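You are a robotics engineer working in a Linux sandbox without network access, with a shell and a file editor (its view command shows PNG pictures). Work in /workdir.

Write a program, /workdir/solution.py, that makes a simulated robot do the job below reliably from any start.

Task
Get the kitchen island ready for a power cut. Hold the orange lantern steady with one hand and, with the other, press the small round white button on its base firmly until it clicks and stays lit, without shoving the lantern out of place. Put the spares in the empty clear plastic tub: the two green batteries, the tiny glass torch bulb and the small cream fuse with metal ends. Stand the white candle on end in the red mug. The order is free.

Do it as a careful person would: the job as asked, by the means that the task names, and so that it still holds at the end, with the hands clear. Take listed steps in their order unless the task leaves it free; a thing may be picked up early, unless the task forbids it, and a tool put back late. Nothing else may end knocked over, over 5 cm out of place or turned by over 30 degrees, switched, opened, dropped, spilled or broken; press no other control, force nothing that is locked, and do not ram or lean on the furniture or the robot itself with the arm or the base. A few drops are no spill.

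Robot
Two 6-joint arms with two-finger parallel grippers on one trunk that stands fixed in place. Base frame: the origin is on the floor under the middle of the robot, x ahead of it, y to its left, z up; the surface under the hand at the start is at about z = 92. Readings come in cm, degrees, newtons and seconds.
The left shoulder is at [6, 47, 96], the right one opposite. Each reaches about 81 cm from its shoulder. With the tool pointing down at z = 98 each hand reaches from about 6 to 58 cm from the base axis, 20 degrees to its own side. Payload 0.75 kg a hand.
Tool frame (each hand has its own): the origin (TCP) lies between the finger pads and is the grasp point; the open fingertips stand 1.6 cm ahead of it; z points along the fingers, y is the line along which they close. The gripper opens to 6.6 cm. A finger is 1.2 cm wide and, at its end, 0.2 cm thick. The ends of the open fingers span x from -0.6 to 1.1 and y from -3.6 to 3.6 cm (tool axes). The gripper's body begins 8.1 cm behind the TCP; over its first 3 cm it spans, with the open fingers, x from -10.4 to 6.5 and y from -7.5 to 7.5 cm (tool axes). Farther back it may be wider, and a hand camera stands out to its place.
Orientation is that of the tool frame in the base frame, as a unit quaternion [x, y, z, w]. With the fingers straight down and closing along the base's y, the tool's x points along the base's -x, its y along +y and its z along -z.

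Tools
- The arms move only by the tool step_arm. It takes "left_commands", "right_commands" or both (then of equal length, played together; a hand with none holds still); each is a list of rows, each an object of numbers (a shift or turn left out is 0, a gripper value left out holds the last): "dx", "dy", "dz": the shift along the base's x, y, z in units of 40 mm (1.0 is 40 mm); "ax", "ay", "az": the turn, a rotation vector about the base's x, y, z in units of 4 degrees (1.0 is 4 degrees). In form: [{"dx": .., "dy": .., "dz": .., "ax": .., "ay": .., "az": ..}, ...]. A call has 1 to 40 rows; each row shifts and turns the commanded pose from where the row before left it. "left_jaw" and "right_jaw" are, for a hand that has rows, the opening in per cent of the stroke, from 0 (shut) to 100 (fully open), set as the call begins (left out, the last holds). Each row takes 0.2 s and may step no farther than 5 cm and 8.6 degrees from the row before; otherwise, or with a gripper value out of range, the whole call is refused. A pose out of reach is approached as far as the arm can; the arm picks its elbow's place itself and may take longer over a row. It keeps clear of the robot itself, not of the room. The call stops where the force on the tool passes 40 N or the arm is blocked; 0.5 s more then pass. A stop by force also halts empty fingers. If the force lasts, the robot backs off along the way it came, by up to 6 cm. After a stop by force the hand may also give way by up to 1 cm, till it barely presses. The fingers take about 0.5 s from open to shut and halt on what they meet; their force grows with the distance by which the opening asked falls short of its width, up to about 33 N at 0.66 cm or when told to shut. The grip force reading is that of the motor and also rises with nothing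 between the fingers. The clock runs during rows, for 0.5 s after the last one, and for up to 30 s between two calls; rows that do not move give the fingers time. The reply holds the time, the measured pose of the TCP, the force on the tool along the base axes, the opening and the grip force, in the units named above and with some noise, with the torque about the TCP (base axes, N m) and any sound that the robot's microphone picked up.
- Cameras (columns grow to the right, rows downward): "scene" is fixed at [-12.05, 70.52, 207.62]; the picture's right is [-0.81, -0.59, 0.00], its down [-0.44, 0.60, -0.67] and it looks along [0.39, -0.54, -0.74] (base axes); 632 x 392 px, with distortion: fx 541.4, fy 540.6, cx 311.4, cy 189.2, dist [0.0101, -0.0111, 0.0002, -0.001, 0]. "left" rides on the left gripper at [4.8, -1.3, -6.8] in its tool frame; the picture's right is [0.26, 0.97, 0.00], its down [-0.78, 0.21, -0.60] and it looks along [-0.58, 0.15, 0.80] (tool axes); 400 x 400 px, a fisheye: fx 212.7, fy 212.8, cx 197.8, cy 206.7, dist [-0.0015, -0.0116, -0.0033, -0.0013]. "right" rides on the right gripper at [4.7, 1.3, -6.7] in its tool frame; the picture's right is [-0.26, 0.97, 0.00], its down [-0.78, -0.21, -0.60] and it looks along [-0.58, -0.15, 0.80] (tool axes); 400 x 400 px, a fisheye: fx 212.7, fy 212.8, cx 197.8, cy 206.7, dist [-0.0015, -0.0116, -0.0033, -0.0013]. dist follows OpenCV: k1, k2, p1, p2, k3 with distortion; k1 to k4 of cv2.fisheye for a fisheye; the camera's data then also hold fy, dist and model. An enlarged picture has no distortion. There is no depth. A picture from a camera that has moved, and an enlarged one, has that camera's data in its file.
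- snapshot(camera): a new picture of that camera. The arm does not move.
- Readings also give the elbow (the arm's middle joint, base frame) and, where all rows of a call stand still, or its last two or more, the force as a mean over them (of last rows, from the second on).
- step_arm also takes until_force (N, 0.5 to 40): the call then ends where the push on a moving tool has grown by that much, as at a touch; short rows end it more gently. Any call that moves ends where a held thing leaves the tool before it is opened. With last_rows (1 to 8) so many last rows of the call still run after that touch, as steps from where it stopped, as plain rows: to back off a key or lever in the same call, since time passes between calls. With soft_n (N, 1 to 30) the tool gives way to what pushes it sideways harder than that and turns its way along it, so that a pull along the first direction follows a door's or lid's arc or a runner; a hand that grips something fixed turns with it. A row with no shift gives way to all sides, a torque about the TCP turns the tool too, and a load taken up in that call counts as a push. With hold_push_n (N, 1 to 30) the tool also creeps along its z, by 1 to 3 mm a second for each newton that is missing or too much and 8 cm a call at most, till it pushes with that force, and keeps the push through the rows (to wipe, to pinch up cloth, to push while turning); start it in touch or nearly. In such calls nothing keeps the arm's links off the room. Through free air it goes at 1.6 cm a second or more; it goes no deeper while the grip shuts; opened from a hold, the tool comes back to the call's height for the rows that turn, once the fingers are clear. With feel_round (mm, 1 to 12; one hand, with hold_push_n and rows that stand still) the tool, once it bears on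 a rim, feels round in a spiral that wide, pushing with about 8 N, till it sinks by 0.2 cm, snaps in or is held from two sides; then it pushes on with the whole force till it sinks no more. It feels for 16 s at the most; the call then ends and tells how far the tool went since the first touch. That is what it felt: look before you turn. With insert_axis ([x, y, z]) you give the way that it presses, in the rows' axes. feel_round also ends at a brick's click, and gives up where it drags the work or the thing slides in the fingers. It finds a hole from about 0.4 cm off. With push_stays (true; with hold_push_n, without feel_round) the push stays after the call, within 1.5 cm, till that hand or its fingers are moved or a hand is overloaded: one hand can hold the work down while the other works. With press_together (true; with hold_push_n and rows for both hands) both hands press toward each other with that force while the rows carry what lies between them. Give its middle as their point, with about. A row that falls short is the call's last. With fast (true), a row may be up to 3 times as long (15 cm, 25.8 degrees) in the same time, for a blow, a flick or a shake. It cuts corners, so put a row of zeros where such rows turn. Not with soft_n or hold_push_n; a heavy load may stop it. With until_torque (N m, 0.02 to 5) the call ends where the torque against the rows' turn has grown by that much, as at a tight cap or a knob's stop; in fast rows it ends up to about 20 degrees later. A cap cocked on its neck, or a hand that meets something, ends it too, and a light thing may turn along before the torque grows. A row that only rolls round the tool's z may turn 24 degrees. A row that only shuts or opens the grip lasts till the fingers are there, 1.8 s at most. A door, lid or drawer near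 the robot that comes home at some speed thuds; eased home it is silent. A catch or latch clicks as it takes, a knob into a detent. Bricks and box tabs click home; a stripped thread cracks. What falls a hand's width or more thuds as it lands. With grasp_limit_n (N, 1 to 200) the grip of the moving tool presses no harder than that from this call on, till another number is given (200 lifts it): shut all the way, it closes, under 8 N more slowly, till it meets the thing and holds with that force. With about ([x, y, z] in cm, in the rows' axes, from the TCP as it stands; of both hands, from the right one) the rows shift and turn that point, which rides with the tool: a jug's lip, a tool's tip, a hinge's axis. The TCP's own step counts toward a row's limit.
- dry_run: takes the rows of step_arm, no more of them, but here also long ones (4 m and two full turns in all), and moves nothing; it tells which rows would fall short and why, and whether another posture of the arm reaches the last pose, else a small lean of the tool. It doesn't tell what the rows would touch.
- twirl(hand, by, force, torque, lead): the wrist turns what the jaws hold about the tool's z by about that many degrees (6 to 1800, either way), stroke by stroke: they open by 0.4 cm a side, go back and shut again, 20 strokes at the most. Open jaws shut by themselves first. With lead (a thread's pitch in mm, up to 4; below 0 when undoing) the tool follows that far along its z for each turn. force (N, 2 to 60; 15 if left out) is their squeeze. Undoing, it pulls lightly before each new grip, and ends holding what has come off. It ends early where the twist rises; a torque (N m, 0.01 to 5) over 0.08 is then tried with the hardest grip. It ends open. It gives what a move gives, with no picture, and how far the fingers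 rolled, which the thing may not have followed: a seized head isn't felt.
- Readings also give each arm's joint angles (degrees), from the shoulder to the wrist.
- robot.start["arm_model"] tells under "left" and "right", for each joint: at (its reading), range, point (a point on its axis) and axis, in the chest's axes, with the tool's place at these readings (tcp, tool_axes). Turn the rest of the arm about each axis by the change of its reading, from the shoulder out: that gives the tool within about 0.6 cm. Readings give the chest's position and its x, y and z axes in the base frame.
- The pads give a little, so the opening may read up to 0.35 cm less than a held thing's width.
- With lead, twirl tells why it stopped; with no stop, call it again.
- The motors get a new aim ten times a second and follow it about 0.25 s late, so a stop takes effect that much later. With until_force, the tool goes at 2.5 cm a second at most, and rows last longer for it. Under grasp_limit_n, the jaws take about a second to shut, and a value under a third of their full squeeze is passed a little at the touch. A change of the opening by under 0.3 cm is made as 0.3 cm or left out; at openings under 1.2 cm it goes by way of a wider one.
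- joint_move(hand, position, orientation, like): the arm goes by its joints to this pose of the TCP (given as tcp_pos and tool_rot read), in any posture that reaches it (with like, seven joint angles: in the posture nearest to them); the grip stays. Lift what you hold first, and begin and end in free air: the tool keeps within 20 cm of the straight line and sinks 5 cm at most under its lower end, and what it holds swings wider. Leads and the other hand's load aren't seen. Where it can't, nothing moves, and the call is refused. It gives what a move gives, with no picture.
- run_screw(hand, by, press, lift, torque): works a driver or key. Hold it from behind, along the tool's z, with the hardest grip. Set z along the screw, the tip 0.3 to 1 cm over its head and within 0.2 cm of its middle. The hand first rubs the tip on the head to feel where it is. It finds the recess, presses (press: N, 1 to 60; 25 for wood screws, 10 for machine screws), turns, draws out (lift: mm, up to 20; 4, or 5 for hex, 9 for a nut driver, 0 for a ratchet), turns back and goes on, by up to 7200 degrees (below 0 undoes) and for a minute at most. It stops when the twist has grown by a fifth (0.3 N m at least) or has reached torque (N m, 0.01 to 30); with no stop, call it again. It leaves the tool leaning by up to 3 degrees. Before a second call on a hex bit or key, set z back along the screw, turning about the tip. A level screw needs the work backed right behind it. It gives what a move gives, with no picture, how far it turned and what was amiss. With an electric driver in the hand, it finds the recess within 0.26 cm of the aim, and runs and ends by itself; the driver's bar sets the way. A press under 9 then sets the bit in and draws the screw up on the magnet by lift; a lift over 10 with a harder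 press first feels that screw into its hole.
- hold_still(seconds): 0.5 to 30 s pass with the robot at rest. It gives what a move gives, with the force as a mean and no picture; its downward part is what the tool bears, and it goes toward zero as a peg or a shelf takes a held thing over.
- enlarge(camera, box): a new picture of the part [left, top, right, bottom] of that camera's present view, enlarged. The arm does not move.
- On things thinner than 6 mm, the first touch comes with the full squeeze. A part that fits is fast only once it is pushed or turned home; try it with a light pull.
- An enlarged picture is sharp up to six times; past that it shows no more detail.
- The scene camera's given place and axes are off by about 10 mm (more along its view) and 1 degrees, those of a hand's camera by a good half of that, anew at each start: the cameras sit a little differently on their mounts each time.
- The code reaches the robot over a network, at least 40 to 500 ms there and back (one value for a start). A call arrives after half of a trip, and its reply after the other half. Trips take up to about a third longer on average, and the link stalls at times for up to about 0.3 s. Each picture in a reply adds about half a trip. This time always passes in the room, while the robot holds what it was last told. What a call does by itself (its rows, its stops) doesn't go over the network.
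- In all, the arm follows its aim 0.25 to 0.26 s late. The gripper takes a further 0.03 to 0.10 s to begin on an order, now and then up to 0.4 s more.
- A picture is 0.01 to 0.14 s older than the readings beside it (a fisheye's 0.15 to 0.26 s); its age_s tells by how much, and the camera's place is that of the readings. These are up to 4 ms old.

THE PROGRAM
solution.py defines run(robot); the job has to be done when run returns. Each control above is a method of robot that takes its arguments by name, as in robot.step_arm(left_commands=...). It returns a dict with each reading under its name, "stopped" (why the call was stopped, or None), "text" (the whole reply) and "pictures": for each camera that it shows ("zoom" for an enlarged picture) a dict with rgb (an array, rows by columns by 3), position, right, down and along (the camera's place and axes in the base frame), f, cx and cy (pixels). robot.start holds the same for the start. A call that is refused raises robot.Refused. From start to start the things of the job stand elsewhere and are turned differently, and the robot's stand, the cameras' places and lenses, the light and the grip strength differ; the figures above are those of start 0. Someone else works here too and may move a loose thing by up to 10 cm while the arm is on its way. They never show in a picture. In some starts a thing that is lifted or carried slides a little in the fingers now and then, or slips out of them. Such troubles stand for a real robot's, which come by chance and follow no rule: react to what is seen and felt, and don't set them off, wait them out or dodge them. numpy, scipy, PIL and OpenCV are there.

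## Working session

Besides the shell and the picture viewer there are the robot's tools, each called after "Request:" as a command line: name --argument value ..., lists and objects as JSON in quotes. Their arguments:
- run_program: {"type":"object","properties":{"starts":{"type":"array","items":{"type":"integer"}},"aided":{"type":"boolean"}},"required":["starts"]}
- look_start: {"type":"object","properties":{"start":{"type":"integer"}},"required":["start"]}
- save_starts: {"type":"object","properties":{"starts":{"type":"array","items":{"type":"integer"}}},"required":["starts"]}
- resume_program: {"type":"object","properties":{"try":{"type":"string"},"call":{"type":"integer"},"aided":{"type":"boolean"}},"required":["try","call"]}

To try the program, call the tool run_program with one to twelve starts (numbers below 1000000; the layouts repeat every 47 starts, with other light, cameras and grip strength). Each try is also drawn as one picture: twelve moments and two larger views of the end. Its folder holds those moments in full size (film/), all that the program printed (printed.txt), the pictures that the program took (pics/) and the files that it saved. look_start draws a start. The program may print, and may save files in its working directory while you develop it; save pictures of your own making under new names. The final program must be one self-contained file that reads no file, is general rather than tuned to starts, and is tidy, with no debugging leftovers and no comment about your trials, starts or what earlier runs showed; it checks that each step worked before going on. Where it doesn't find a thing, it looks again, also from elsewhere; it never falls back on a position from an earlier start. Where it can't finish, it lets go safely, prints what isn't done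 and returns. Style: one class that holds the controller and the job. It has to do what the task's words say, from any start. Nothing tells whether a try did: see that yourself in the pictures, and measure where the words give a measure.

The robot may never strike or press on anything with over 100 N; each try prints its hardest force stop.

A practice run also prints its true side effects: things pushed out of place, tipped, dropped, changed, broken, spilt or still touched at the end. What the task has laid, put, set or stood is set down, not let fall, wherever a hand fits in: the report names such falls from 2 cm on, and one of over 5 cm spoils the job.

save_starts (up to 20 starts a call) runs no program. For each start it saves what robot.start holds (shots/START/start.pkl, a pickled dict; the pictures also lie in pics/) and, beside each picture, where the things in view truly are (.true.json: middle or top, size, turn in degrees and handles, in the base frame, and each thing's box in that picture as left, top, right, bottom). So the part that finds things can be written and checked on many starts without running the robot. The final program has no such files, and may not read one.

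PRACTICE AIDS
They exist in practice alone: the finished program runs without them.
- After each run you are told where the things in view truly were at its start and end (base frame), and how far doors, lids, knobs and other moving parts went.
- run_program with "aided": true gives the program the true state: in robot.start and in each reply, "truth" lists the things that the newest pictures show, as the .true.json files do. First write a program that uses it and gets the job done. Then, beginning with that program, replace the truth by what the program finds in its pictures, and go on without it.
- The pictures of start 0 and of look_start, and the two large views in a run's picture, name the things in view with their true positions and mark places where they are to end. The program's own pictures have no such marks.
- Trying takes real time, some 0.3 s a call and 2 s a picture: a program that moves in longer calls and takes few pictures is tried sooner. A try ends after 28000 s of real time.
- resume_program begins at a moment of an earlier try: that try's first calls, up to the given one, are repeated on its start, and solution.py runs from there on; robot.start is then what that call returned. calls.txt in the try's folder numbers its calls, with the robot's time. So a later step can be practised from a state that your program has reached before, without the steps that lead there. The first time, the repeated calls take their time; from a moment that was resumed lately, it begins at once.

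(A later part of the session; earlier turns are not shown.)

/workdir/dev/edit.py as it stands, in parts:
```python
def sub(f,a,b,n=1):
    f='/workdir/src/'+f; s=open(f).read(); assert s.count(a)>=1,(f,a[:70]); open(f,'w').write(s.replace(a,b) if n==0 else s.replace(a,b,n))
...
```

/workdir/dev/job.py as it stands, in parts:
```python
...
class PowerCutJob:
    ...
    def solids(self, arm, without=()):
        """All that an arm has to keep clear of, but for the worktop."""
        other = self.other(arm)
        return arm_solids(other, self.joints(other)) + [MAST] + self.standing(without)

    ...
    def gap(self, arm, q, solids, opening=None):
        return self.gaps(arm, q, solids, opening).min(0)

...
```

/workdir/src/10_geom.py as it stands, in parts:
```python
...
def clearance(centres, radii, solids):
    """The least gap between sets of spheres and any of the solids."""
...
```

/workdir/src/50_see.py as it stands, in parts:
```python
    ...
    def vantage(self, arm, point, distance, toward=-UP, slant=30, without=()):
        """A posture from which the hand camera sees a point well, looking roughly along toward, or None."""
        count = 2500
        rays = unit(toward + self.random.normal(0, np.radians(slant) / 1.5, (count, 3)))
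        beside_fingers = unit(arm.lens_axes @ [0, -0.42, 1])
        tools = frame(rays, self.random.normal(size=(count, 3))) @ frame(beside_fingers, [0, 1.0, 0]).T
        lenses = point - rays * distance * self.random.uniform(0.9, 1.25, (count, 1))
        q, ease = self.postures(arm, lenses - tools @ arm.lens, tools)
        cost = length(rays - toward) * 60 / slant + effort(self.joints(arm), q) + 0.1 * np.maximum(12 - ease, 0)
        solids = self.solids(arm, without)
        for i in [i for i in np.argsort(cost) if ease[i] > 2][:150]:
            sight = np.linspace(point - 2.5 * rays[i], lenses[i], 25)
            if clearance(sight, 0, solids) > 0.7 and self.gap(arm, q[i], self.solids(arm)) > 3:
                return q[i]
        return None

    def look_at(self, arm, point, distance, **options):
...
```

```bash
cd /workdir; for s in 141 151 165; do grep -B9 -A6 "end cannot be seen" runs/026_start$s/log.txt | cut -c1-150; echo; done; grep -c "end cannot" runs/02[2-6]*/log.txt | grep -v ":0"; cat src/40_ctrl.py
```

```text
 173    360s   detect battery ('battery(51.5,13.3,0.0,0)', 0.67, 'err(1.6,-0.5,-99) z3.4 t0')
 173    360s   detect lying battery ('lying battery(52.1,13.9,0.0,-107)', 0.66, 'err(2.2,0.1,154) z3.4 t0')
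 173    360s   shows_inside battery(51.5,13.3,0.0,0) True err(1.6,-0.5,-99) z3.4 t0
 173    360s recover
 175    365s deliver candle mug
 175    365s  check_delivery mug
 175    365s  pick candle .
 175    365s   find_wick candle
 177    370s    confirm candle(36.3,-16.1,0.0,119) -> candle(36.3,-16.1,0.0,119) 0.60 reg err(2.1,-1.7,-179) z1.0 t0
 178    370s SETBACK the candle's end cannot be seen
 178    370s recover
 181    379s deliver candle mug
 181    379s  check_delivery mug
 181    379s  pick candle .
 181    379s   find_wick candle
 183    385s    confirm candle(36.3,-16.1,0.0,119) -> candle(36.4,-16.0,0.0,119) 0.69 reg err(2.2,-1.6,-179) z1.0 t0

 145    321s   detect battery ('battery(51.6,8.2,0.0,0)', 0.69, 'err(-0.5,-0.4,24) z3.4 t0')
 145    321s   detect lying battery ('lying battery(52.6,7.4,0.0,125)', 0.79, 'err(0.5,-1.2,149) z3.4 t0')
 145    321s   shows_inside battery(51.6,8.2,0.0,0) True err(-0.5,-0.4,24) z3.4 t0
 145    321s recover
 147    325s deliver candle mug
 147    325s  check_delivery mug
 147    325s  pick candle .
 147    325s   find_wick candle
 149    329s    confirm candle(38.4,-18.0,0.0,-95) -> candle(38.4,-18.0,0.0,-95) 0.84 reg err(-0.6,-0.3,179) z1.0 t0
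 150    329s SETBACK the candle's end cannot be seen
 150    329s recover
 153    336s deliver candle mug
 153    336s  check_delivery mug
 153    336s  pick candle .
 153    336s   find_wick candle
 155    340s    confirm candle(38.4,-18.0,0.0,-95) -> candle(38.4,-18.0,0.0,-95) 0.87 reg err(-0.6,-0.3,179) z1.0 t0

 143    306s   detect battery ('battery(52.9,2.8,0.0,0)', 0.41, 'err(0.4,0.6,-119) z3.4 t0')
 143    306s   detect lying battery ('lying battery(53.3,1.6,0.0,49)', 0.67, 'err(0.8,-0.6,-70) z3.4 t0')
 143    306s   shows_inside battery(52.9,2.8,0.0,0) True err(0.4,0.6,-119) z3.4 t0
 143    306s recover
 145    310s deliver candle mug
 145    310s  check_delivery mug
 145    310s  pick candle .
 145    310s   find_wick candle
 147    314s    confirm candle(37.8,-21.6,0.0,-84) -> candle(37.7,-21.6,0.0,-83) 0.66 reg err(0.7,0.6,2) z1.0 t0
 148    314s SETBACK the candle's end cannot be seen
 148    314s recover
 151    322s deliver candle mug
 151    322s  check_delivery mug
 151    322s  pick candle .
 151    322s   find_wick candle
 153    325s    confirm candle(37.7,-21.6,0.0,-83) -> candle(37.7,-21.6,0.0,-83) 0.65 reg err(0.7,0.6,2) z1.0 t0

runs/025_start116/log.txt:1
runs/026_start141/log.txt:1
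runs/026_start151/log.txt:1
runs/026_start165/log.txt:1


# ----------------------------------------------------------------- the job

class PowerCutJob:
    """Drives both arms, keeps track of the things and does the job."""

    def __init__(self, robot):
        self.robot, self.reply = robot, robot.start
        self.random = np.random.default_rng(0)
        self.arms = [make_arm(name, robot.start) for name in ("left", "right")]
        for arm in self.arms:
            camera, (tcp, tool) = make_view(robot.start["pictures"][arm.name]), self.read_pose(arm)
            arm.lens, arm.lens_axes = (camera.position - tcp) @ tool, tool.T @ camera.axes
        self.scene_error = np.zeros(6)
        self.chart = np.zeros(CHART_SHAPE, np.float32)
        self.edge = WORK_LOW[0]
        self.things, self.last_seen, self.vain_searches, self.let_go = [], {}, [], None
        self.lantern_place, self.misses, self.clicked = None, 0, False

    # -- readings

    def call(self, control, **arguments):
        """Uses one of the robot's controls and keeps its readings. A click at the held lantern is its button's."""
        reply = getattr(self.robot, control)(**arguments)
        if "left_tcp_pos" in reply:
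            self.reply = reply
        if "click" in str(reply.get("heard")) and any(map(self.holds_lantern, self.arms)):
            self.clicked = True
        return reply

    def other(self, arm):
        return self.arms[arm is self.arms[0]]

    def holds_lantern(self, arm):
        return arm.held is not None and arm.held.thing.kind == "lantern"

    def width(self, arm):
        return self.reply[f"{arm.name}_width"]

    def read_pose(self, arm):
        return (np.array(self.reply[f"{arm.name}_tcp_pos"]),
                Rotation.from_quat(self.reply[f"{arm.name}_tool_rot"]).as_matrix())

    def read_joints(self, arm, pose=None):
        """The motors' angles, refined by the tool's pose, which reads more finely."""
        q = np.array(self.reply[f"{arm.name}_joint angles"])[arm.joints] * arm.sense
        fine = inverse(arm, *(pose or self.read_pose(arm)), np.sign(q[4]))
        return fine if np.abs(fine - q).max() < 1.0 else q

    def joints(self, arm):
        return self.read_joints(arm) + arm.offsets

    def pose(self, arm, q=None):
        """The best estimate of the tool's true pose."""
        tcp, tool = forward(arm, self.joints(arm) if q is None else q)
        return tcp + arm.slip[:3], turn(arm.slip[3:]) @ tool

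    def solve(self, arm, tcp, tool, branch):
        return inverse(arm, tcp - arm.slip[:3], turn(-arm.slip[3:]) @ tool, branch)

    # -- moving

    def send(self, arm, aims, rest=1, **options):
        """Leads the aim through some joint angles, the first of which it is at."""
        tcp, tool = forward(arm, np.array(aims))
        steps = np.hstack([np.diff(tcp, axis=0), turn_between(tool[:-1], tool[1:])]) if len(aims) > 1 else []
        rows = []
        for step in steps:
            parts = int(max(length(step[:3]) / 4.8, length(step[3:]) / 8.3)) + 1
            rows += [dict(zip(("dx", "dy", "dz", "ax", "ay", "az"), (step / 4 / parts).tolist()))] * parts
        rows += [{"dx": 0.0}] * rest
        for first in range(0, len(rows), 40):
            reply = self.call("step_arm", **{f"{arm.name}_commands": rows[first:first + 40]}, **options)
            if reply["stopped"]:
                for each in self.arms:      # a stop puts the aims where the arms are
                    each.burden, each.way = np.zeros(3), np.zeros(6)
                    each.aim = self.aim_for(each, self.joints(each))
                raise Setback(f"the {arm.name} arm was stopped: {reply['stopped']}")
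        return reply

    def aim_for(self, arm, q):
        """The aim that brings the soft joints to a posture, against their friction and the arm's burden."""
        return q - arm.offsets + trail(arm, q, arm.way) + joint_torques(arm, q, arm.burden) / STIFFNESS

    def drive(self, arm, path, pace=2.8, **options):
        """Follows a path of joint angles through free air at some cm a row."""
        last = turned = self.joints(arm)
        aims = [self.aim_for(arm, last)]
        for goal in path:
            tcp, tool = forward(arm, np.linspace(last, goal, 9))
            extent = max(length(np.diff(tcp, axis=0)).sum(), length(turn_between(tool[:-1], tool[1:])).sum() / 2.4,
                         np.abs(goal - last).max() / 2.8)
            for q in np.linspace(last, goal, int(extent / pace) + 2)[1:]:
                clear = np.abs(q - turned) > 0.08
                arm.way, turned = np.where(clear, np.sign(q - turned), arm.way), np.where(clear, q, turned)
                aims.append(self.aim_for(arm, q))
            last = goal
        self.send(arm, aims, **options)
        arm.aim = self.aim_for(arm, self.joints(arm))

    def calibrate_friction(self, arm):
        """Rocks all joints a little and sets the leads by the motion that is lost on turning back."""
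        middle, lost = self.joints(arm), []
        for way in (1, -1, 1):
            goal = middle + way * np.array([1.2, -1.8, 2.0, 2.0, 2.0, 2.0])
            self.drive(arm, [goal], pace=0.7)
            lost.append((goal - self.joints(arm)) / (trail(arm, middle, arm.way) - trail(arm, middle, -arm.way)))
        arm.friction = np.clip(0.9 * arm.friction * (1 + np.mean(lost[1:], axis=0)), 0.2, 1.6)

    def shift_aim(self, arm, aim):
        """Moves an arm's aim, whether or not the joints can follow."""
        aims, arm.aim = np.linspace(arm.aim, aim, 4), aim
        return self.send(arm, aims, rest=2)

    def bear(self, arm, force, q):
        """Makes the fingertips exert a force on what they touch at a posture, or less if the strain reads high."""
        change = joint_torques(arm, q, force - arm.burden)
        arm.way = np.where(np.abs(change) > 0.02, np.sign(change), arm.way)
        for arm.burden in np.linspace(arm.burden, force, 2 + int(length(force - arm.burden) / 5) * force.any())[1:]:
            if length(self.shift_aim(arm, self.aim_for(arm, q))[f"{arm.name}_mean force"]) > 24:
                break

    def line(self, arm, q, tcp, tool, count=None):
        """Joint angles along the straight way from a posture to a tool pose."""
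        start, facing = self.pose(arm, q)
        swing = turn_between(facing, tool)
        count = count or int(max(length(tcp - start), length(swing) / 3)) + 1
        share = np.linspace(0, 1, count + 1)[1:, None]
        return self.solve(arm, start + share * (tcp - start), turn(share * swing) @ facing, np.sign(q[4]))

    def glide(self, arm, tcp, tool, within=0.4, pace=1.0):
        """Moves the tool straight to a pose, leg by leg, and corrects what the soft joints leave over."""
        owed = np.zeros(6)
        for _ in range(len(self.line(arm, self.joints(arm), tcp, tool)) // 3 + 3):
            here = self.joints(arm)
            path = self.line(arm, here, tcp, tool)[:4]
            if np.abs(np.diff(np.vstack([here, path]), axis=0)).max() > 25:
                raise Setback(f"the {arm.name} arm cannot move straight there")
            self.drive(arm, path, pace)
            (reached, facing), owed = self.pose(arm), owed + path[-1] - self.joints(arm)
            if length(reached - self.pose(arm, self.joints(arm) + owed)[0]) > 1.8:
                self.send(arm, [arm.aim + owed, arm.aim])
                raise Setback(f"something is in the {arm.name} hand's way")
            if length(reached - tcp) < within and length(turn_between(facing, tool)) < 8 * within:
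                break

    def withdraw(self, arm):
        """Takes a hand back out the way it went in, at the second try if need be."""
        way_out, arm.way_out = arm.way_out, None
        if way_out:
            try:
                self.glide(arm, *way_out, within=0.8)
            except Setback:
                self.glide(arm, *way_out, within=0.8)

    def set_jaw(self, arm, opening, force=200):
        """Opens or shuts a gripper and gives the width it comes to."""
        self.send(arm, [self.joints(arm)], rest=6 if force < 200 else 3, grasp_limit_n=force,
                  **{f"{arm.name}_jaw": float(np.clip(100 * opening / STROKE, 0, 100))})
        arm.opening = self.width(arm)
        return arm.opening

    # -- planning

    def solids(self, arm, without=()):
        """All that an arm has to keep clear of, but for the worktop."""
        other = self.other(arm)
        return arm_solids(other, self.joints(other)) + [MAST] + self.standing(without)

    def standing(self, without=()):
        """The solids that stand on the worktop."""
        back = back_of_worktop(self.edge)
        for thing in self.things:
            if thing.kind != "lantern" and thing.centre[0] > self.edge + FREE_DEPTH - 5:
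                back = eased(back, thing.centre + 4 * UP, 6)
        return [back] + [solid for thing in self.besides(without) for solid in thing_solids(thing)]

    def besides(self, without):
        return [thing for thing in self.things if not any(thing is left_out for left_out in without)]

    def gaps(self, arm, q, solids, opening=None):
        """The gaps that postures leave to each of the solids, to the worktop and to the arm itself.

        The hand counts as it is, or as empty if an opening is given. Its fingertips may near the worktop.
        """
        load = arm.held.spheres if arm.held and opening is None else None
        centres, radii = arm_spheres(arm, q, arm.opening if opening is None else opening, load)
        surface = eased(worktop, forward(arm, q)[0][..., None, :])
        return np.array([clearance(centres, radii, [solid]) for solid in solids + [surface]]
                        + [own_gap(arm, q, centres, radii) + 1.5])

    def gap(self, arm, q, solids, opening=None):
        return self.gaps(arm, q, solids, opening).min(0)

    def route(self, arm, goal, margin=2.5):
        """A clear path of straight legs in joint space, or None. Near its ends it may be as tight as they are."""
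        start, solids = self.joints(arm), self.solids(arm)
        ends = np.array([start, goal])
        end_tcps, end_gaps = forward(arm, ends)[0], self.gaps(arm, ends, solids)

        def clear(a, b):
            q = np.linspace(a, b, int(np.abs(b - a).max() / 2.5) + 3)
            tcp = forward(arm, q)[0]
            away = length(tcp[:, None] - end_tcps)
            allowed = np.minimum(margin, (end_gaps[:, None] - 0.3 + 0.12 * away).min(2))
            needed = np.maximum(allowed.min(0), np.minimum(allowed, 0.8))
            inward = np.minimum(self.edge + 4 if arm.held else 10, (end_tcps[:, 0] - 2 + 0.1 * away).min(1))
            upward = np.minimum(TOP + 11, (end_tcps[:, 2] - 1.5 + 0.15 * away).min(1))
            return ((tcp[:, 0] > inward) & (tcp[:, 2] > upward)).all() and (self.gaps(arm, q, solids) > needed).all()

        def apart(a, b):
            return length(JOINT_WEIGHTS * (a - b))

        def link(paths, via):
            nearest = sorted(paths[1:], key=lambda path: apart(path[-1], via))[:2]
            return next((path + [via] for path in paths[:1] + nearest if clear(path[-1], via)), None)

        if clear(start, goal):
            return [goal]
        outward, homeward = [[start]], [[goal]]
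        for spread in (12, 25, 8, 45):
            share = np.clip(self.random.uniform(-0.2, 1.2, (500, 1)), 0, 1)
            vias = start + share * (goal - start) + self.random.normal(0, spread, (500, 6)) / JOINT_WEIGHTS
            vias = vias[comfort(arm, vias) > 0]
            vias = vias[self.gap(arm, vias, solids) > margin]
            for via in vias[np.argsort(apart(vias, start) + apart(vias, goal))][:50]:
                out, back = link(outward, via), link(homeward, via)
                if out and back:
                    return out[1:] + back[-2::-1]
                outward, homeward = outward + [out] * bool(out), homeward + [back] * bool(back)
        return None

    def travel(self, arm, goal, path=None):
        """Moves an arm to a posture by a clear way."""
        path = path or self.route(arm, goal)
        if path is None:
            raise Setback(f"the {arm.name} arm has no clear way")
        self.drive(arm, path)
        if np.abs(self.joints(arm) - goal).max() > 8:
            motor = goal - arm.offsets
            tcp, tool = forward(arm, motor)
            self.call("joint_move", hand=arm.name, position=tcp.tolist(),
                      orientation=Rotation.from_matrix(tool).as_quat().tolist(),
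                      like=np.insert(motor * arm.sense, 2, 0).tolist())

    def postures(self, arm, tcp, tool):
        """For each tool pose, the more comfortable of the wrist's two postures, and its comfort."""
        both = np.array([self.solve(arm, tcp, tool, branch) for branch in (1, -1)])
        ease = comfort(arm, both)
        bent_down = (ease[0] > 3) & (np.abs(both[0, ..., 3]) < 125) | (ease[0] >= ease[1])
        return np.where(bent_down[..., None], both[0], both[1]), np.where(bent_down, ease[0], ease[1])

    def reach_costs(self, arm, tcp, tool, back, strength=0.0):
        """The postures on the straight way to tool poses from a little back, and what their joint angles cost.

        With strength, a bent elbow is worth more: a stretched arm cannot tell force from friction.
        """
        q = self.postures(arm, tcp, tool)[0]
        way = np.array([q] + [self.solve(arm, tcp + share * back, tool, np.sign(q[:, 4])) for share in (0.2, 0.55, 1)])
        ease = np.where(np.abs(np.diff(way, axis=0)).max((0, 2)) < 25, comfort(arm, way).min(0), -1)
        costs = 1.5 * np.exp(-np.abs(ease) / 5) + strength * np.exp((40 - q[:, 2]) / 12) + 0.5 * (q[:, 4] < 0)
        return way, np.where(ease > 0, costs, np.inf)

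    def with_gaps(self, arm, way, costs, solids, opening, most=1500):
        """Adds what the closeness of the solids costs. Only some of the cheaper ways are checked and stay in."""
        tried = np.argsort(costs + 2 * self.random.gumbel(size=len(costs)))[:min(most, np.isfinite(costs).sum())]
        gap = np.zeros(len(costs))
        gap[tried] = np.inf
        for q in way:
            tried = tried[gap[tried] > 0.25]
            gap[tried] = np.minimum(gap[tried], self.gap(arm, q[tried], solids, opening))
        return np.where(gap > 0.25, costs + 5 * np.exp(-np.abs(gap) / 0.7), np.inf)

    def rest_posture(self, arm):
        """The folded posture that hides least of the worktop from the scene camera."""
        swings = np.sign(arm.shoulder[1]) * np.arange(-15, 91, 15)
        postures = np.array([[swing, -35, 95, 0, 100, 0] for swing in swings], float)
        camera = self.robot.start["pictures"]["scene"]["position"]
        rays = unit(plane_grid(WORK_LOW, (WORK_HIGH - WORK_LOW).astype(int) // 4, cell=4).reshape(-1, 3) - camera)
        centres, radii = arm_spheres(arm, postures, STROKE)
        miss = length(np.cross((centres - camera)[:, :, None], rays)) - radii[:, None]
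        return postures[np.argmin((miss < 2).any(1).sum(1) + np.abs(swings) / 15)]

    def park(self, arm):
        """Folds an arm away, unless it holds something."""
        goal = self.rest_posture(arm)
        if not arm.held and np.abs(self.joints(arm) - goal).max() > 12:
            self.travel(arm, goal)
```

```bash
cd /workdir; sed -n '/deliver bulb tub/,$p' runs/026_start113/log.txt | head -62 | cut -c1-170; echo; grep -B8 -A8 "battery does not show" runs/026_start141/log.txt | cut -c1-160; grep -B8 -A12 "route NONE" runs/026_start173/log.txt | cut -c1-160
```

```text
  59    107s deliver bulb tub
  59    107s  check_delivery tub
  59    107s  pick bulb .
  59    107s   plan left 447 grasps -> tub 16.6 at [58.02  6.95  2.87] z [ 0.44 -0.35 -0.83] roll 0.02
  59    107s   plan right 96 grasps -> tub inf at [56.65  9.71  2.  ] z [ 0.24  0.36 -0.9 ] roll -0.13
  59    107s   take left bulb *
  61    115s    confirm bulb(43.8,-11.3,0.0,-68) -> bulb(43.8,-11.5,0.0,-68) 0.61 reg err(0.5,-0.1,-5) z0.6 t0
  63    117s    confirm bulb(43.8,-11.5,0.0,-68) -> bulb(43.8,-11.5,0.0,-68) 0.04 reg err(4.8,-7.8,-7) z0.6 t0
  63    117s SETBACK the bulb does not show where it was
  63    117s recover
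  68    128s deliver bulb tub
  68    128s  check_delivery tub
  72    135s  detect bulb ('bulb(39.5,-3.6,0.0,-60)', 0.66, 'err(0.5,0.1,1) z0.6 t0')
  72    135s  pick bulb .
  72    135s   plan left 913 grasps -> tub 19.3 at [55.26  4.54  1.88] z [ 0.17 -0.63 -0.76] roll -0.12
  72    135s   plan right 813 grasps -> tub inf at [57.53 10.92  0.94] z [ 0.14  0.08 -0.99] roll 0.02
  72    135s   take left bulb *
  74    143s    confirm bulb(39.5,-3.6,0.0,-60) -> bulb(39.5,-3.7,0.0,-62) 0.72 reg err(0.5,0.0,-1) z0.6 t0
  77    146s    confirm bulb(39.5,-3.7,0.0,-62) -> bulb(39.5,-3.7,0.0,-62) 0.70 reg err(0.5,0.0,-1) z0.6 t0
  82    154s    jaw left 0 -> 0.03 F 0.2 tip [39.62 -3.88  1.31] z [ 0.29 -0.46 -0.84] q [ -56.   30.   75.   -0.   43. -166.]
  83    155s    jaw left 2.5 -> 2.53 F 0.0 tip [39.68 -3.91  1.4 ] z [ 0.3  -0.47 -0.83] q [ -56.   30.   75.   -0.   42. -166.]
  83    155s SETBACK the grip on the bulb failed
  83    155s recover
  88    165s deliver bulb tub
  88    165s  check_delivery tub
  88    165s  pick bulb .
  88    165s   plan left 976 grasps -> tub 18.7 at [58.37  8.14  4.24] z [ 0.45 -0.39 -0.8 ] roll 0.01
  88    165s   plan right 798 grasps -> tub inf at [58.35 10.5   1.11] z [ 0.05  0.2  -0.98] roll 0.05
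  88    165s   take left bulb *
  90    174s    confirm bulb(39.5,-3.7,0.0,-62) -> bulb(39.4,-3.8,0.0,-67) 0.63 reg err(0.5,0.0,-4) z0.6 t45
  92    176s    confirm bulb(39.4,-3.8,0.0,-67) -> bulb(39.4,-3.8,0.0,-70) 0.61 reg err(0.5,-0.0,-7) z0.6 t45
  94    181s    jaw left 0 -> 1.05 F 6.6 tip [39.69 -4.16  0.47] z [ 0.19 -0.48 -0.85] q [-54.  33.  70. -11.  47.  23.]
  96    184s  put left tub
  96    184s   plan left 1 grasps -> tub 16.3 at [57.83  8.84  2.46] z [ 0.51 -0.24 -0.83] roll 0.01
  99    188s   confirm tub(54.4,7.9,0.0,172) -> tub(53.9,7.9,0.0,171) 0.75 UNREG err(0.2,0.6,90) z3.5 t0
 104    194s   lowered [-0.02 -0.02  0.02] width 0.94
 104    194s   release left 2.1
 105    196s    jaw left 2.1 -> 2.14 F 0.1 tip [57.24  8.63  2.65] z [ 0.51 -0.24 -0.83] q [-39.  36.  62.   9.  49.  44.]
 107    199s  check_delivery tub
 111    210s   confirm tub(53.9,7.9,0.0,171) -> tub(54.1,7.9,0.0,173) 0.71 reg err(0.4,0.6,92) z3.5 t0
 111    210s   detect bulb None
 111    210s   shows_inside bulb(57.3,8.8,0.0,-75) False err(0.9,-1.7,-44) z1.0 t67
 111    210s   detect bulb None
 111    210s   detect fuse ('fuse(55.9,5.9,0.0,-78)', 0.48, 'err(0.5,0.1,-0) z1.1 t32')
 111    210s   shows_inside fuse(55.9,5.9,0.0,-78) True err(0.5,0.1,-0) z1.1 t32
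 111    210s recover
 113    213s deliver battery tub
 113    213s  check_delivery tub
 113    213s  pick battery .
 113    213s   plan left 1498 grasps -> tub 9.8 at [52.55  5.35  0.88] z [ 0.45 -0.39 -0.8 ] roll -0.00
 113    213s   plan right 0 grasps -> tub None
 113    213s   take left battery *
 114    217s    jaw left 5.6 -> 5.64 F 0.2 tip [26.78 46.74 26.94] z [ 0.34 -0.01 -0.94] q [ -0. -34.  94.   0. 101.   0.]
 116    222s    confirm battery(48.4,27.7,0.0,0) -> battery(48.4,27.6,0.0,0) 0.41 reg err(0.3,0.1,143) z3.0 t0
 118    224s    confirm battery(48.4,27.6,0.0,0) -> battery(48.4,27.5,0.0,0) 0.45 reg err(0.3,-0.0,143) z3.0 t0
 120    227s    jaw left 0 -> 3.26 F 32.8 tip [48.14 26.91  4.34] z [-0.29 -0.52 -0.8 ] q [-11.  29.  72. -34.  93. 111.]
 122    230s  put left tub
 122    230s   plan left 1 grasps -> tub 9.8 at [52.94  5.21  0.61] z [ 0.34 -0.49 -0.8 ] roll -0.00
 125    236s   confirm tub(54.1,7.9,0.0,173) -> tub(53.7,7.8,0.0,171) 0.67 UNREG err(0.0,0.5,90) z3.5 t0
 135    248s   lowered [-0.02  0.05 -0.15] width 3.26
 135    248s   release left 4.4
 136    250s    jaw left 4.4 -> 4.35 F 0.0 tip [52.92  4.81  4.94] z [ 0.34 -0.49 -0.81] q [-39.  33.  64. -14.  49.  23.]

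  87    195s deliver battery tub
  87    195s  check_delivery tub
  87    195s  pick battery .
  87    195s   plan left 1493 grasps -> tub 5.5 at [50.91 13.8   0.4 ] z [ 0.14 -0.35 -0.93] roll 0.00
  87    195s   plan right 0 grasps -> tub None
  87    195s   take left battery *
  88    200s    jaw left 5.6 -> 5.62 F 0.1 tip [26.37 46.83 27.22] z [ 0.33  0.01 -0.94] q [ -1. -35.  94.   1. 101.  -1.]
  90    204s    confirm battery(41.7,36.3,0.0,0) -> battery(41.7,36.3,0.0,0) 0.00 reg err(-8.7,-3.4,-106) z3.0 t0
  90    204s SETBACK the battery does not show where it was
  90    204s recover
  93    210s deliver battery tub
  93    210s  check_delivery tub
  93    210s  pick battery .
  93    210s   plan left 1425 grasps -> tub 5.0 at [50.47 14.35  0.42] z [-0.   -0.65 -0.76] roll 0.00
  93    210s   plan right 0 grasps -> tub None
  93    210s   take left battery *
  95    218s    confirm battery(51.8,39.6,0.0,0) -> battery(51.8,39.5,0.0,0) 0.51 reg err(1.4,-0.2,-106) z3.0 t0
  55    128s   plan left 539 grasps -> tub 16.4 at [58.83 13.45  2.23] z [ 0.46 -0.33 -0.83] roll -0.00
  55    128s   plan right 964 grasps -> tub inf at [51.59 17.05  2.19] z [ 0.29  0.64 -0.71] roll 0.38
  55    128s   take left bulb *
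  57    140s    confirm bulb(37.0,3.7,0.0,-140) -> bulb(36.9,3.6,0.0,-135) 0.84 reg err(0.1,-0.6,2) z0.6 t0
  59    143s    confirm bulb(36.9,3.6,0.0,-135) -> bulb(37.0,3.6,0.0,-137) 0.80 reg err(0.2,-0.6,-0) z0.6 t0
  61    148s    jaw left 0 -> 1.14 F 6.7 tip [37.16  3.77  0.17] z [ 0.22  0.19 -0.96] q [-61.  42.  51.  17.  91.  78.]
  63    152s  put left tub
  63    152s   plan left 1 grasps -> tub 16.2 at [57.97 12.97  1.48] z [ 0.3  -0.39 -0.87] roll -0.00
  63    152s   route NONE
  63    152s SETBACK the left arm has no clear way
  63    152s recover
  65    157s deliver bulb tub
  65    157s  check_delivery tub
  65    157s  put left tub
  65    157s   plan left 1 grasps -> tub 16.6 at [57.79 13.14  1.25] z [ 0.27 -0.41 -0.87] roll -0.00
  65    157s   route 4 legs
  69    175s   confirm tub(56.2,15.6,0.0,-145) -> tub(56.3,15.4,0.0,-141) 0.81 UNREG err(0.4,-0.3,-173) z3.5 t0
  75    186s   lowered [0.01 0.14 0.03] width 1.14
  75    186s   release left 2.1
  76    187s    jaw left 2.1 -> 2.13 F 0.1 tip [57.77 13.02  1.28] z [ 0.27 -0.4  -0.88] q [ -29.   37.   62.  -15.   56. -139.]
  79    193s  check_delivery tub
```

```bash
cd /workdir; cat dev/calls.py; python3 dev/calls.py runs/026_start113 73 84 | cut -c1-220
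```

```text
import sys,pickle,numpy as np
np.set_printoptions(suppress=True,linewidth=200,precision=2)
log=pickle.load(open(sys.argv[1]+'/log.pkl','rb')); a=sys.argv[2]
for i in range(int(sys.argv[3]),int(sys.argv[4])):
    m,k,r=log[i]; rows=k.get(a+'_commands',[])
    d=4*np.array([[x.get(c,0) for c in('dx','dy','dz')] for x in rows]).sum(0) if rows else ''
    print(i,m[:5],len(rows),d,'->',np.array(r.get(a+'_tcp_pos',[])),np.array(r.get(a+'_ft_force',[])).round(0),r.get(a+'_width'),r.get('stopped') or '',r.get('heard') or '')Traceback (most recent call last):
  File "/workdir/dev/calls.py", line 4, in <module>
    for i in range(int(sys.argv[3]),int(sys.argv[4])):
                                        ~~~~~~~~^^^
IndexError: list index out of range
```

```bash
cd /workdir; python3 dev/calls.py runs/026_start113 left 73 96 | cut -c1-220; grep -n "def trail" -A12 src/10_geom.py
```

```text
73 step_ 23 [ 11.71 -48.75 -20.26] -> [ 37.57  -1.17 100.18] [-10.  18.  -4.] 2.38  
74 snaps 0  -> [] [] None  
75 step_ 5 [ 0.38 -0.52 -4.32] -> [37.76 -1.93 96.52] [ 3. -4.  7.] 2.38  
76 step_ 2 [ 0.6  -0.48  0.92] -> [38.27 -2.14 96.88] [-12.  17.  -4.] 2.38  
77 snaps 0  -> [] [] None  
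78 step_ 5 [ 0.29 -0.27 -3.94] -> [38.62 -2.59 93.5 ] [-3.  4.  6.] 2.38  
79 step_ 2 [ 0.19 -0.65  0.95] -> [38.8  -2.89 93.87] [-11.  18.  -2.] 2.38  
80 step_ 2 [-0.45  0.47 -0.97] -> [38.56 -2.84 93.5 ] [-1.  3.  4.] 2.36  
81 step_ 2 [ 0.5  -0.34  3.4 ] -> [38.76 -2.85 93.95] [-1.  0. -8.] 2.38  
82 step_ 6 [0. 0. 0.] -> [38.8  -2.91 94.53] [-2.  4. -6.] 0.03  
83 step_ 3 [0. 0. 0.] -> [38.85 -2.94 94.61] [ 6. -8. -2.] 2.53  
84 hold_ 0  -> [38.85 -2.95 94.65] [ 6. -8. -2.] 2.53  
85 step_ 5 [-0.96  1.13  3.18] -> [38.11 -1.9  97.29] [ 4. -5. -6.] 2.53  
86 step_ 5 [-0.96  0.76  3.02] -> [ 37.34  -1.25 100.39] [  0.   2. -10.] 2.53  
87 step_ 23 [-11.56  48.81  17.14] -> [ 25.94  47.17 120.65] [ 8. -1. 11.] 2.53  
88 snaps 0  -> [] [] None  
89 step_ 23 [ 12.67 -49.21 -19.51] -> [ 37.94  -1.56 100.  ] [-11.  18.  -5.] 2.53  
90 snaps 0  -> [] [] None  
91 step_ 5 [ 0.35 -0.63 -3.95] -> [38.38 -2.31 96.88] [ 2. -5.  6.] 2.53  
92 snaps 0  -> [] [] None  
93 step_ 5 [ 0.52 -1.35 -2.34] -> [38.68 -3.37 93.77] [-14.  17.  -2.] 2.53  
94 step_ 6 [0. 0. 0.] -> [38.83 -3.5  93.85] [-6.  6.  1.] 1.05  
95 step_ 5 [-0.56  1.4   6.14] -> [38.26 -2.34 97.63] [-2.  2. -9.] 0.94  
151:def trail(arm, q, way):
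152-    """How far the aim has to lead each joint that moves forward (way 1) or backward (-1)."""
153-    reach = length((chain(arm, q)[1] - arm.shoulder)[:2])
154-    sag = np.array([0, 0.3 + 0.018 * reach, 0.3, 0, 0.1, 0])
155-    return way * arm.friction * [0.2, 0.14 + 0.018 * reach, 0.45, 0.3, 0.3, 0.3] - sag
156-
157-
158-# -------------------------------------------------------------- collisions
159-
160-def hand_spheres(arm, opening):
161-    """Spheres (x, y, z, radius) in the tool frame that cover the hand."""
162-    side = 1 if arm.shoulder[1] < 0 else -1
163-    spheres = [(0, 0, -20, 4.0), (0, 0, -15.5, 3.8), (-1, 0, -11.5, 3.3), (-5, 0, -11.3, 2.2),
```

```bash
cd /workdir; PYTHONPATH=dev python3 - <<'E'
from edit import sub
sub('50_see.py','''        solids = self.solids(arm, without)
        for i in [i for i in np.argsort(cost) if ease[i] > 2][:150]:
            sight = np.linspace(point - 2.5 * rays[i], lenses[i], 25)
            if clearance(sight, 0, solids) > 0.7 and self.gap(arm, q[i], self.solids(arm)) > 3:
                return q[i]
        return None
''','''        sights = np.linspace(point - 2.5 * rays, lenses, 25, axis=1)
        order = np.argsort(cost)
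        order = order[((ease > 2) & (clearance(sights, 0, self.solids(arm, without)) > 0.7))[order]][:700]
        order = order[self.gap(arm, q[order], self.solids(arm)) > 3] if len(order) else order
        return q[order[0]] if len(order) else None
''')
E
bash dev/build.sh; cat src/80_lantern.py; cat dev/replay.py | head -30; sed -n '/^def clearance/,/^$/p' src/10_geom.py
```

```text
    # -- the lantern

    def plan_press(self, lantern, count=30000):
        """The cheapest way to hold the lantern, at some pose, with one hand and press its button with the other."""
        others = self.standing([self.known("lantern")]) + [MAST]
        body, plans = thing_solids(lantern), []
        for presser in self.arms:
            holder = self.other(presser)
            tcp, tool, cost = presses(lantern, self.random, count)
            way, reach = self.reach_costs(presser, tcp, tool, 5 * heading(lantern.yaw - 90), strength=6)
            solids = others + [eased(part, on(lantern, BUTTON)) for part in body]
            cost = self.with_gaps(presser, way, cost + reach, solids, 0, most=count // 6)
            best = cost.argmin()
            if np.isfinite(cost[best]):
                presser_solids = [solid for q in way[[0, -1], best] for solid in arm_solids(presser, q)]
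                holds = self.rate_grasps(holder, lantern, others + body + presser_solids,
                                         strength=3, count=count // 3 + 3000, lifting=False)
                if len(holds.cost):
                    hold = among(holds, holds.cost.argmin())
                    plans.append(SimpleNamespace(presser=presser, tool=tool[best], posture=way[-1, best],
                                                 grasp=hold, cost=cost[best] + hold.cost))
        return cheapest(plans)

    def plan_shift(self, lantern, goal):
        """The cheapest clear way for the lantern to a pose: the poses along it, where it may rest, and its lift.

        It needs no lift for a turn, which can take it a little way too.
        """
        solids = self.standing([lantern]) + [lambda p: p[..., 0] - self.edge + 8]
        shift, swing, plans = goal.centre - lantern.centre, wrap(goal.yaw - lantern.yaw), []
        for swing in (swing, swing - 360 * np.sign(swing))[:1 + (abs(swing) > 100)]:
            share = np.linspace(0, 1, int(max(length(shift), abs(swing) / 6)) + 2)
            centres, yaws = lantern.centre + share[:, None] * shift, lantern.yaw + share * swing
            rooms = {lift: room_for("lantern", centres + 0.8 * lift * UP, about(2, yaws), solids) for lift in (0, 2, 7)}
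            needed, slides = min(1.0, rooms[0][0] - 0.2, rooms[0][-1] - 0.2), length(shift) < 0.8 + abs(swing) / 40
            plans += [SimpleNamespace(centres=centres, yaws=yaws, rests=rooms[0] > needed, lift=lift,
                                      cost=abs(swing) / 90 + 0.8 * length(shift) + 1.5 * lift)
                      for lift in rooms if rooms[lift].min() > needed and (lift or slides)]
        return cheapest(plans)

    def pressing_pose(self, lantern):
        """The pose, as near to its own as may be, at which the lantern can be held and its button reached."""
        plan = self.plan_press(lantern)
        best, least = lantern, plan.cost - 5 + 3 * self.misses if plan else np.inf
        distances = np.r_[np.zeros(40), np.sort(self.random.uniform(1, 22, 1200))]
        yaws = np.r_[np.linspace(0, 360, 40, endpoint=False), self.random.uniform(0, 360, 1200)]
        shifts = distances[:, None] * heading(self.random.uniform(0, 360, len(yaws)))
        centres = (self.lantern_place or lantern).centre + shifts
        reaches = np.array([length(centres + 10 * heading(yaws - 90) - arm.shoulder) for arm in self.arms])
        holds = np.array([length(centres - arm.shoulder) for arm in self.arms[::-1]])
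        room = room_for("lantern", centres, about(2, yaws), self.standing([lantern]))
        likely = (room > 1) & (centres[:, 0] > self.edge + 6.5) & ((reaches < 76) & (holds < 74)).any(0)
        for i in np.flatnonzero(likely):
            if 0.8 * distances[i] + 3 > least:
                break
            goal = make_thing("lantern", centres[i], yaws[i])
            shift = self.plan_shift(lantern, goal)
            plan = shift and shift.cost + 2.5 < least and self.plan_press(goal, 2400)
            if plan and plan.cost + shift.cost + 1 < least:
                cost = plan.cost + shift.cost + self.toil(lantern, shift)
                best, least = (goal, cost) if cost < least else (best, least)
        return best

    def toil(self, lantern, shift):
        """What the strokes cost that take the lantern all along a way. It is infinite if the arms cannot do so."""
        first, total = 0, 0.0
        while first < len(shift.yaws) - 1:
            stroke = cheapest(self.plan_stroke(arm, lantern, shift, first) for arm in self.arms)
            if stroke is None or total > 15:
                return np.inf
            first, total = stroke.last, total + 0.15 * stroke.cost * (stroke.last - first)
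        return total

    def plan_stroke(self, arm, lantern, shift, first=0):
        """The grasp with which an arm takes the lantern farthest and most easily along its way, from a step on."""
        solids, count = self.solids(arm, [lantern]), len(shift.yaws)
        start = make_thing("lantern", shift.centres[first], shift.yaws[first])
        grasp = self.rate_grasps(arm, start, solids + thing_solids(start), count=2500)
        q, going = grasp.way[:, 0], np.arange(len(grasp.cost))
        strain, costs = np.zeros(len(going)), np.full((count, len(going)), np.inf)
        for step in range(first, count):
            facing = about(2, shift.yaws[step])
            tcp, tool = shift.centres[step] + grasp.tcp[going] @ facing.T, facing @ grasp.tool[going]
            lifted, down, away = (self.solve(arm, tcp + offset, tool, np.sign(q[:, 4]))
                                  for offset in (shift.lift * UP, 0, grasp.back[going] @ facing.T))
            able = (comfort(arm, lifted) > 0) & (lifted[:, 2] - arm.crook > 34) & (np.abs(lifted - q).max(1) < 25)
            able[able] = self.gap(arm, lifted[able], solids, GRIPS["lantern"][1]) > 1.5
            strain[going] = np.maximum(strain[going], np.exp((62 + 25 * (shift.lift > 0) - lifted[:, 2]) / 12))
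            if shift.rests[step] and step > first:
                ends = going[able & (np.minimum(comfort(arm, down), comfort(arm, away)) > 0)]
                costs[step, ends] = (5 + grasp.cost + 6 * grasp.tool[:, 2, 1] ** 2 + strain)[ends] / (step - first)
            q, going = lifted[able], going[able]
        costs[-1] *= 0.7
        if not np.isfinite(costs).any():
            return None
        last, best = np.unravel_index(costs.argmin(), costs.shape)
        return SimpleNamespace(arm=arm, grasp=among(grasp, best), last=last, cost=costs[last, best])

    def see_lantern(self):
        """Follows the lantern with the scene camera. Its score tells how well it shows."""
        lantern = self.obtain("lantern")
        view = self.overview(lantern)
        found = settle(settle(lantern, [view], 1.5, self.random), [view], 0.5, self.random)
        anew = self.detect("lantern", [view], lantern.centre, without=[lantern])
        if anew and anew.score > found.score + 0.07:
            found = anew
        if found.score > ENOUGH["lantern"]:
            lantern.centre, lantern.yaw = found.centre, found.yaw
        lantern.score = found.score
        return lantern

    def take_handle(self, arm, lantern, grasp):
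        """Grips the lantern's handle, and gives the lantern's pose as that hand sees it."""
        planned = lantern.centre
        self.approach(arm, lantern, grasp)
        if length(self.see_lantern().centre - planned) > 1.5:
            raise Setback("the lantern has been moved")
        seen = settle(lantern, [self.glance(arm)], 0.5, self.random, free_height=True)
        if max(lantern.score, 1.4 * seen.score) < ENOUGH["lantern"]:
            raise Setback("the lantern does not show where it was")
        if length(seen.centre - lantern.centre) > 1.3:
            seen = lantern
        self.lantern_place = self.lantern_place or make_thing("lantern", lantern.centre, lantern.yaw)
        self.close_in(arm, seen, grasp)
        self.grip(arm, lantern, grasp)
        return seen

    def move_lantern(self, goal, within):
        """Brings the lantern by its handle to within some cm of a pose, in as many strokes as it takes."""
        for strokes in range(8):
            lantern = self.see_lantern()
            apart, askew = length(goal.centre - lantern.centre), abs(wrap(goal.yaw - lantern.yaw))
            if apart < within + 0.15 * strokes and askew < 10 + strokes:
                return lantern
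            shift = self.plan_shift(lantern, goal)
            stroke = shift and cheapest(self.plan_stroke(arm, lantern, shift) for arm in self.arms)
            if not stroke:
                raise Setback("there is no way to move the lantern")
            self.stroke(lantern, shift, stroke)
        raise Setback("the lantern does not come to its place")

    def stroke(self, lantern, shift, stroke):
        """Takes up most of the lantern's weight, moves it some steps along its way and lets go of it."""
        arm, steps = stroke.arm, slice(stroke.last + 1)
        lever = about(2, self.take_handle(arm, lantern, stroke.grasp).yaw) @ stroke.grasp.tcp
        (tcp, tool), turns = self.pose(arm), about(2, shift.yaws[steps] - shift.yaws[0])
        tcps = tcp - lever + turns @ lever + shift.centres[steps] - shift.centres[0] + shift.lift * UP
        self.bear(arm, RELIEF * UP, self.joints(arm))
        if shift.lift:
            self.glide(arm, tcps[0], tool, pace=0.4)
        path = self.solve(arm, tcps, turns @ tool, np.sign(self.joints(arm)[4]))
        self.drive(arm, path[1:], pace=0.4 if shift.lift else 0.9)
        if shift.lift:
            self.glide(arm, tcps[-1] + (1.2 - shift.lift) * UP, turns[-1] @ tool, within=0.3, pace=0.4)
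        self.check_grip(arm)
        self.let_go_of_handle(arm)
        self.park(arm)

    def let_go_of_handle(self, arm):
        """Rests the lantern on the worktop where it is and takes the hand away."""
        grasp, (tcp, tool) = arm.held.grasp, self.pose(arm)
        rest = np.r_[tcp[:2], self.pose(arm, arm.held.posture)[0][2]]
        if tcp[2] > rest[2] + 0.3:
            self.drive(arm, self.line(arm, self.joints(arm), rest, tool), pace=0.4)
        self.bear(arm, np.zeros(3), self.joints(arm))
        tcp, tool = self.pose(arm)
        arm.way_out = tcp + tool @ grasp.tool.T @ grasp.back, tool
        self.release(arm, GRIPS["lantern"][1])
        self.withdraw(arm)

    def find_button(self, arm, lantern, tool):
        """Brings a shut hand close before the button, locating that from two views on the way."""
        button, views = make_thing("button", lantern.centre, lantern.yaw), []
        inward = heading(lantern.yaw + 90)
        for back, spread in ((2.2, 0.9), (1.5, 0.5)):
            views.append(self.glance(arm))
            button = settle(button, views, spread, self.random, free_height=True)
            if button.score < ENOUGH["button"]:
                raise Setback("the button does not show")
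            tcp = on(button, BUTTON) - touch_points(tool, inward)
            arm.way_out = tcp - 5 * inward, tool
            self.glide(arm, tcp - back * inward, tool, within=0.25)
        return tcp, inward

    def push_button(self, arm, tcp, inward):
        """Feeds a fingertip forward until the button clicks, presses it home and eases off again."""
        tool, holder = self.pose(arm)[1], self.other(arm)
        for back in (1.0, 0.5):
            self.drive(arm, self.line(arm, self.joints(arm), tcp - back * inward, tool), pace=0.5)
        pushed, gained, deepest, steps = 0.0, 1.0, 1.4, 30
        while steps and (self.clicked or pushed < 24):
            q, (here, facing) = self.joints(arm), self.pose(arm)
            depth = (here - tcp) @ inward
            aside = here - tcp - depth * inward
            if length(aside) > 0.8 or depth > deepest:
                break
            step = self.solve(arm, here - 0.4 * aside + 0.2 * (gained > 0.06) * inward, facing, np.sign(q[4])) - q
            if gained <= 0.06:
                step, pushed = step + joint_torques(arm, q, 2 * inward) / STIFFNESS, pushed + 2
            if pushed > 10 and not self.clicked:
                self.bear(holder, holder.burden - 2 * UP, holder.held.posture)
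            self.shift_aim(arm, arm.aim + step)
            gained, steps = (self.pose(arm)[0] - here) @ inward, steps - 1
            if self.clicked:
                deepest, steps = min(deepest, depth + gained + 0.3), min(steps, 3)
        self.shift_aim(arm, self.aim_for(arm, self.joints(arm)))

    def light_lantern(self):
        """Holds the lantern down by its handle and presses its button with the other hand."""
        if self.clicked:
            return
        lantern = self.move_lantern(self.pressing_pose(self.see_lantern()), within=1.6)
        plan = self.plan_press(lantern)
        if plan is None:
            raise Setback("the hands cannot reach both handle and button")
        presser, holder = plan.presser, self.other(plan.presser)
        self.set_jaw(presser, 0)
        self.take_handle(holder, lantern, plan.grasp)
        self.misses += 1
        self.travel(presser, plan.posture)
        self.bear(holder, -12 * UP, holder.held.posture)
        self.push_button(presser, *self.find_button(presser, lantern, plan.tool))
        self.withdraw(presser)
        self.let_go_of_handle(holder)
        if not self.clicked:
            raise Setback("the button did not click")

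    def restore_lantern(self):
        """Puts the lantern back as it stood, if it had to be turned or moved."""
        if self.lantern_place:
            self.move_lantern(self.lantern_place, within=1.0)
"""Replays a run with the job.py stored in its folder; keeps the views given to detect/confirm for experiments."""
import sys,pickle,importlib.util,io,contextlib,os
sys.path.insert(0,'/workdir/dev')
run=os.path.abspath(sys.argv[1]); spec=importlib.util.spec_from_file_location('job',run+'/job.py'); job=importlib.util.module_from_spec(spec); sys.modules['job']=job; spec.loader.exec_module(job)
import trace_job,harness,copy
from types import SimpleNamespace
os.chdir('/tmp'); cases=[]
def bare(v): return v and SimpleNamespace(**{k:({} if k=='cues' else x) for k,x in vars(v).items() if k!='arm'})
class R(trace_job.Traced):
    def keep(s,what,kind,views,point,k):
        cases.append(dict(n=len(s.robot.log)-1,what=what,kind=kind,views=[bare(v) for v in views],point=point,reach=k.get('reach'),
            things=copy.deepcopy(s.besides(k.get('without',()))),left_out=copy.deepcopy(list(k.get('without',()))),edge=s.edge,truth=copy.deepcopy(s.truth)))
    def sight(s,kind,views,point,**k): s.keep('sight',kind,views,point,k); return super().sight(kind,views,point,**k)
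    def confirm(s,thing,views,**k): s.keep('confirm',thing.kind,views,thing.centre,dict(without=[thing])); return super().confirm(thing,views,**k)
    def magnified(s,view,point,radius):
        z=super().magnified(view,point,radius); s.keep('wick','candle',[view,z],point,{}); return z
rec=harness.Recorder(harness.Replay(run,int(sys.argv[2]) if len(sys.argv)>2 else None))
with contextlib.redirect_stdout(io.StringIO()):
    try: R(rec).run(); e='done'
    except harness.End as x: e=x
print(e,len(cases),'cases'); pickle.dump(cases,open(run+'/cases.pkl','wb'))
def clearance(centres, radii, solids):
    """The least gap between sets of spheres and any of the solids."""
    gap = np.full(centres.shape[:-2], 8.0)
    for solid in solids:
        if centres.size and solid(centres[..., ::9, :]).min() < 22:
            gap = np.minimum(gap, (solid(centres) - radii).min(axis=-1))
    return gap
```

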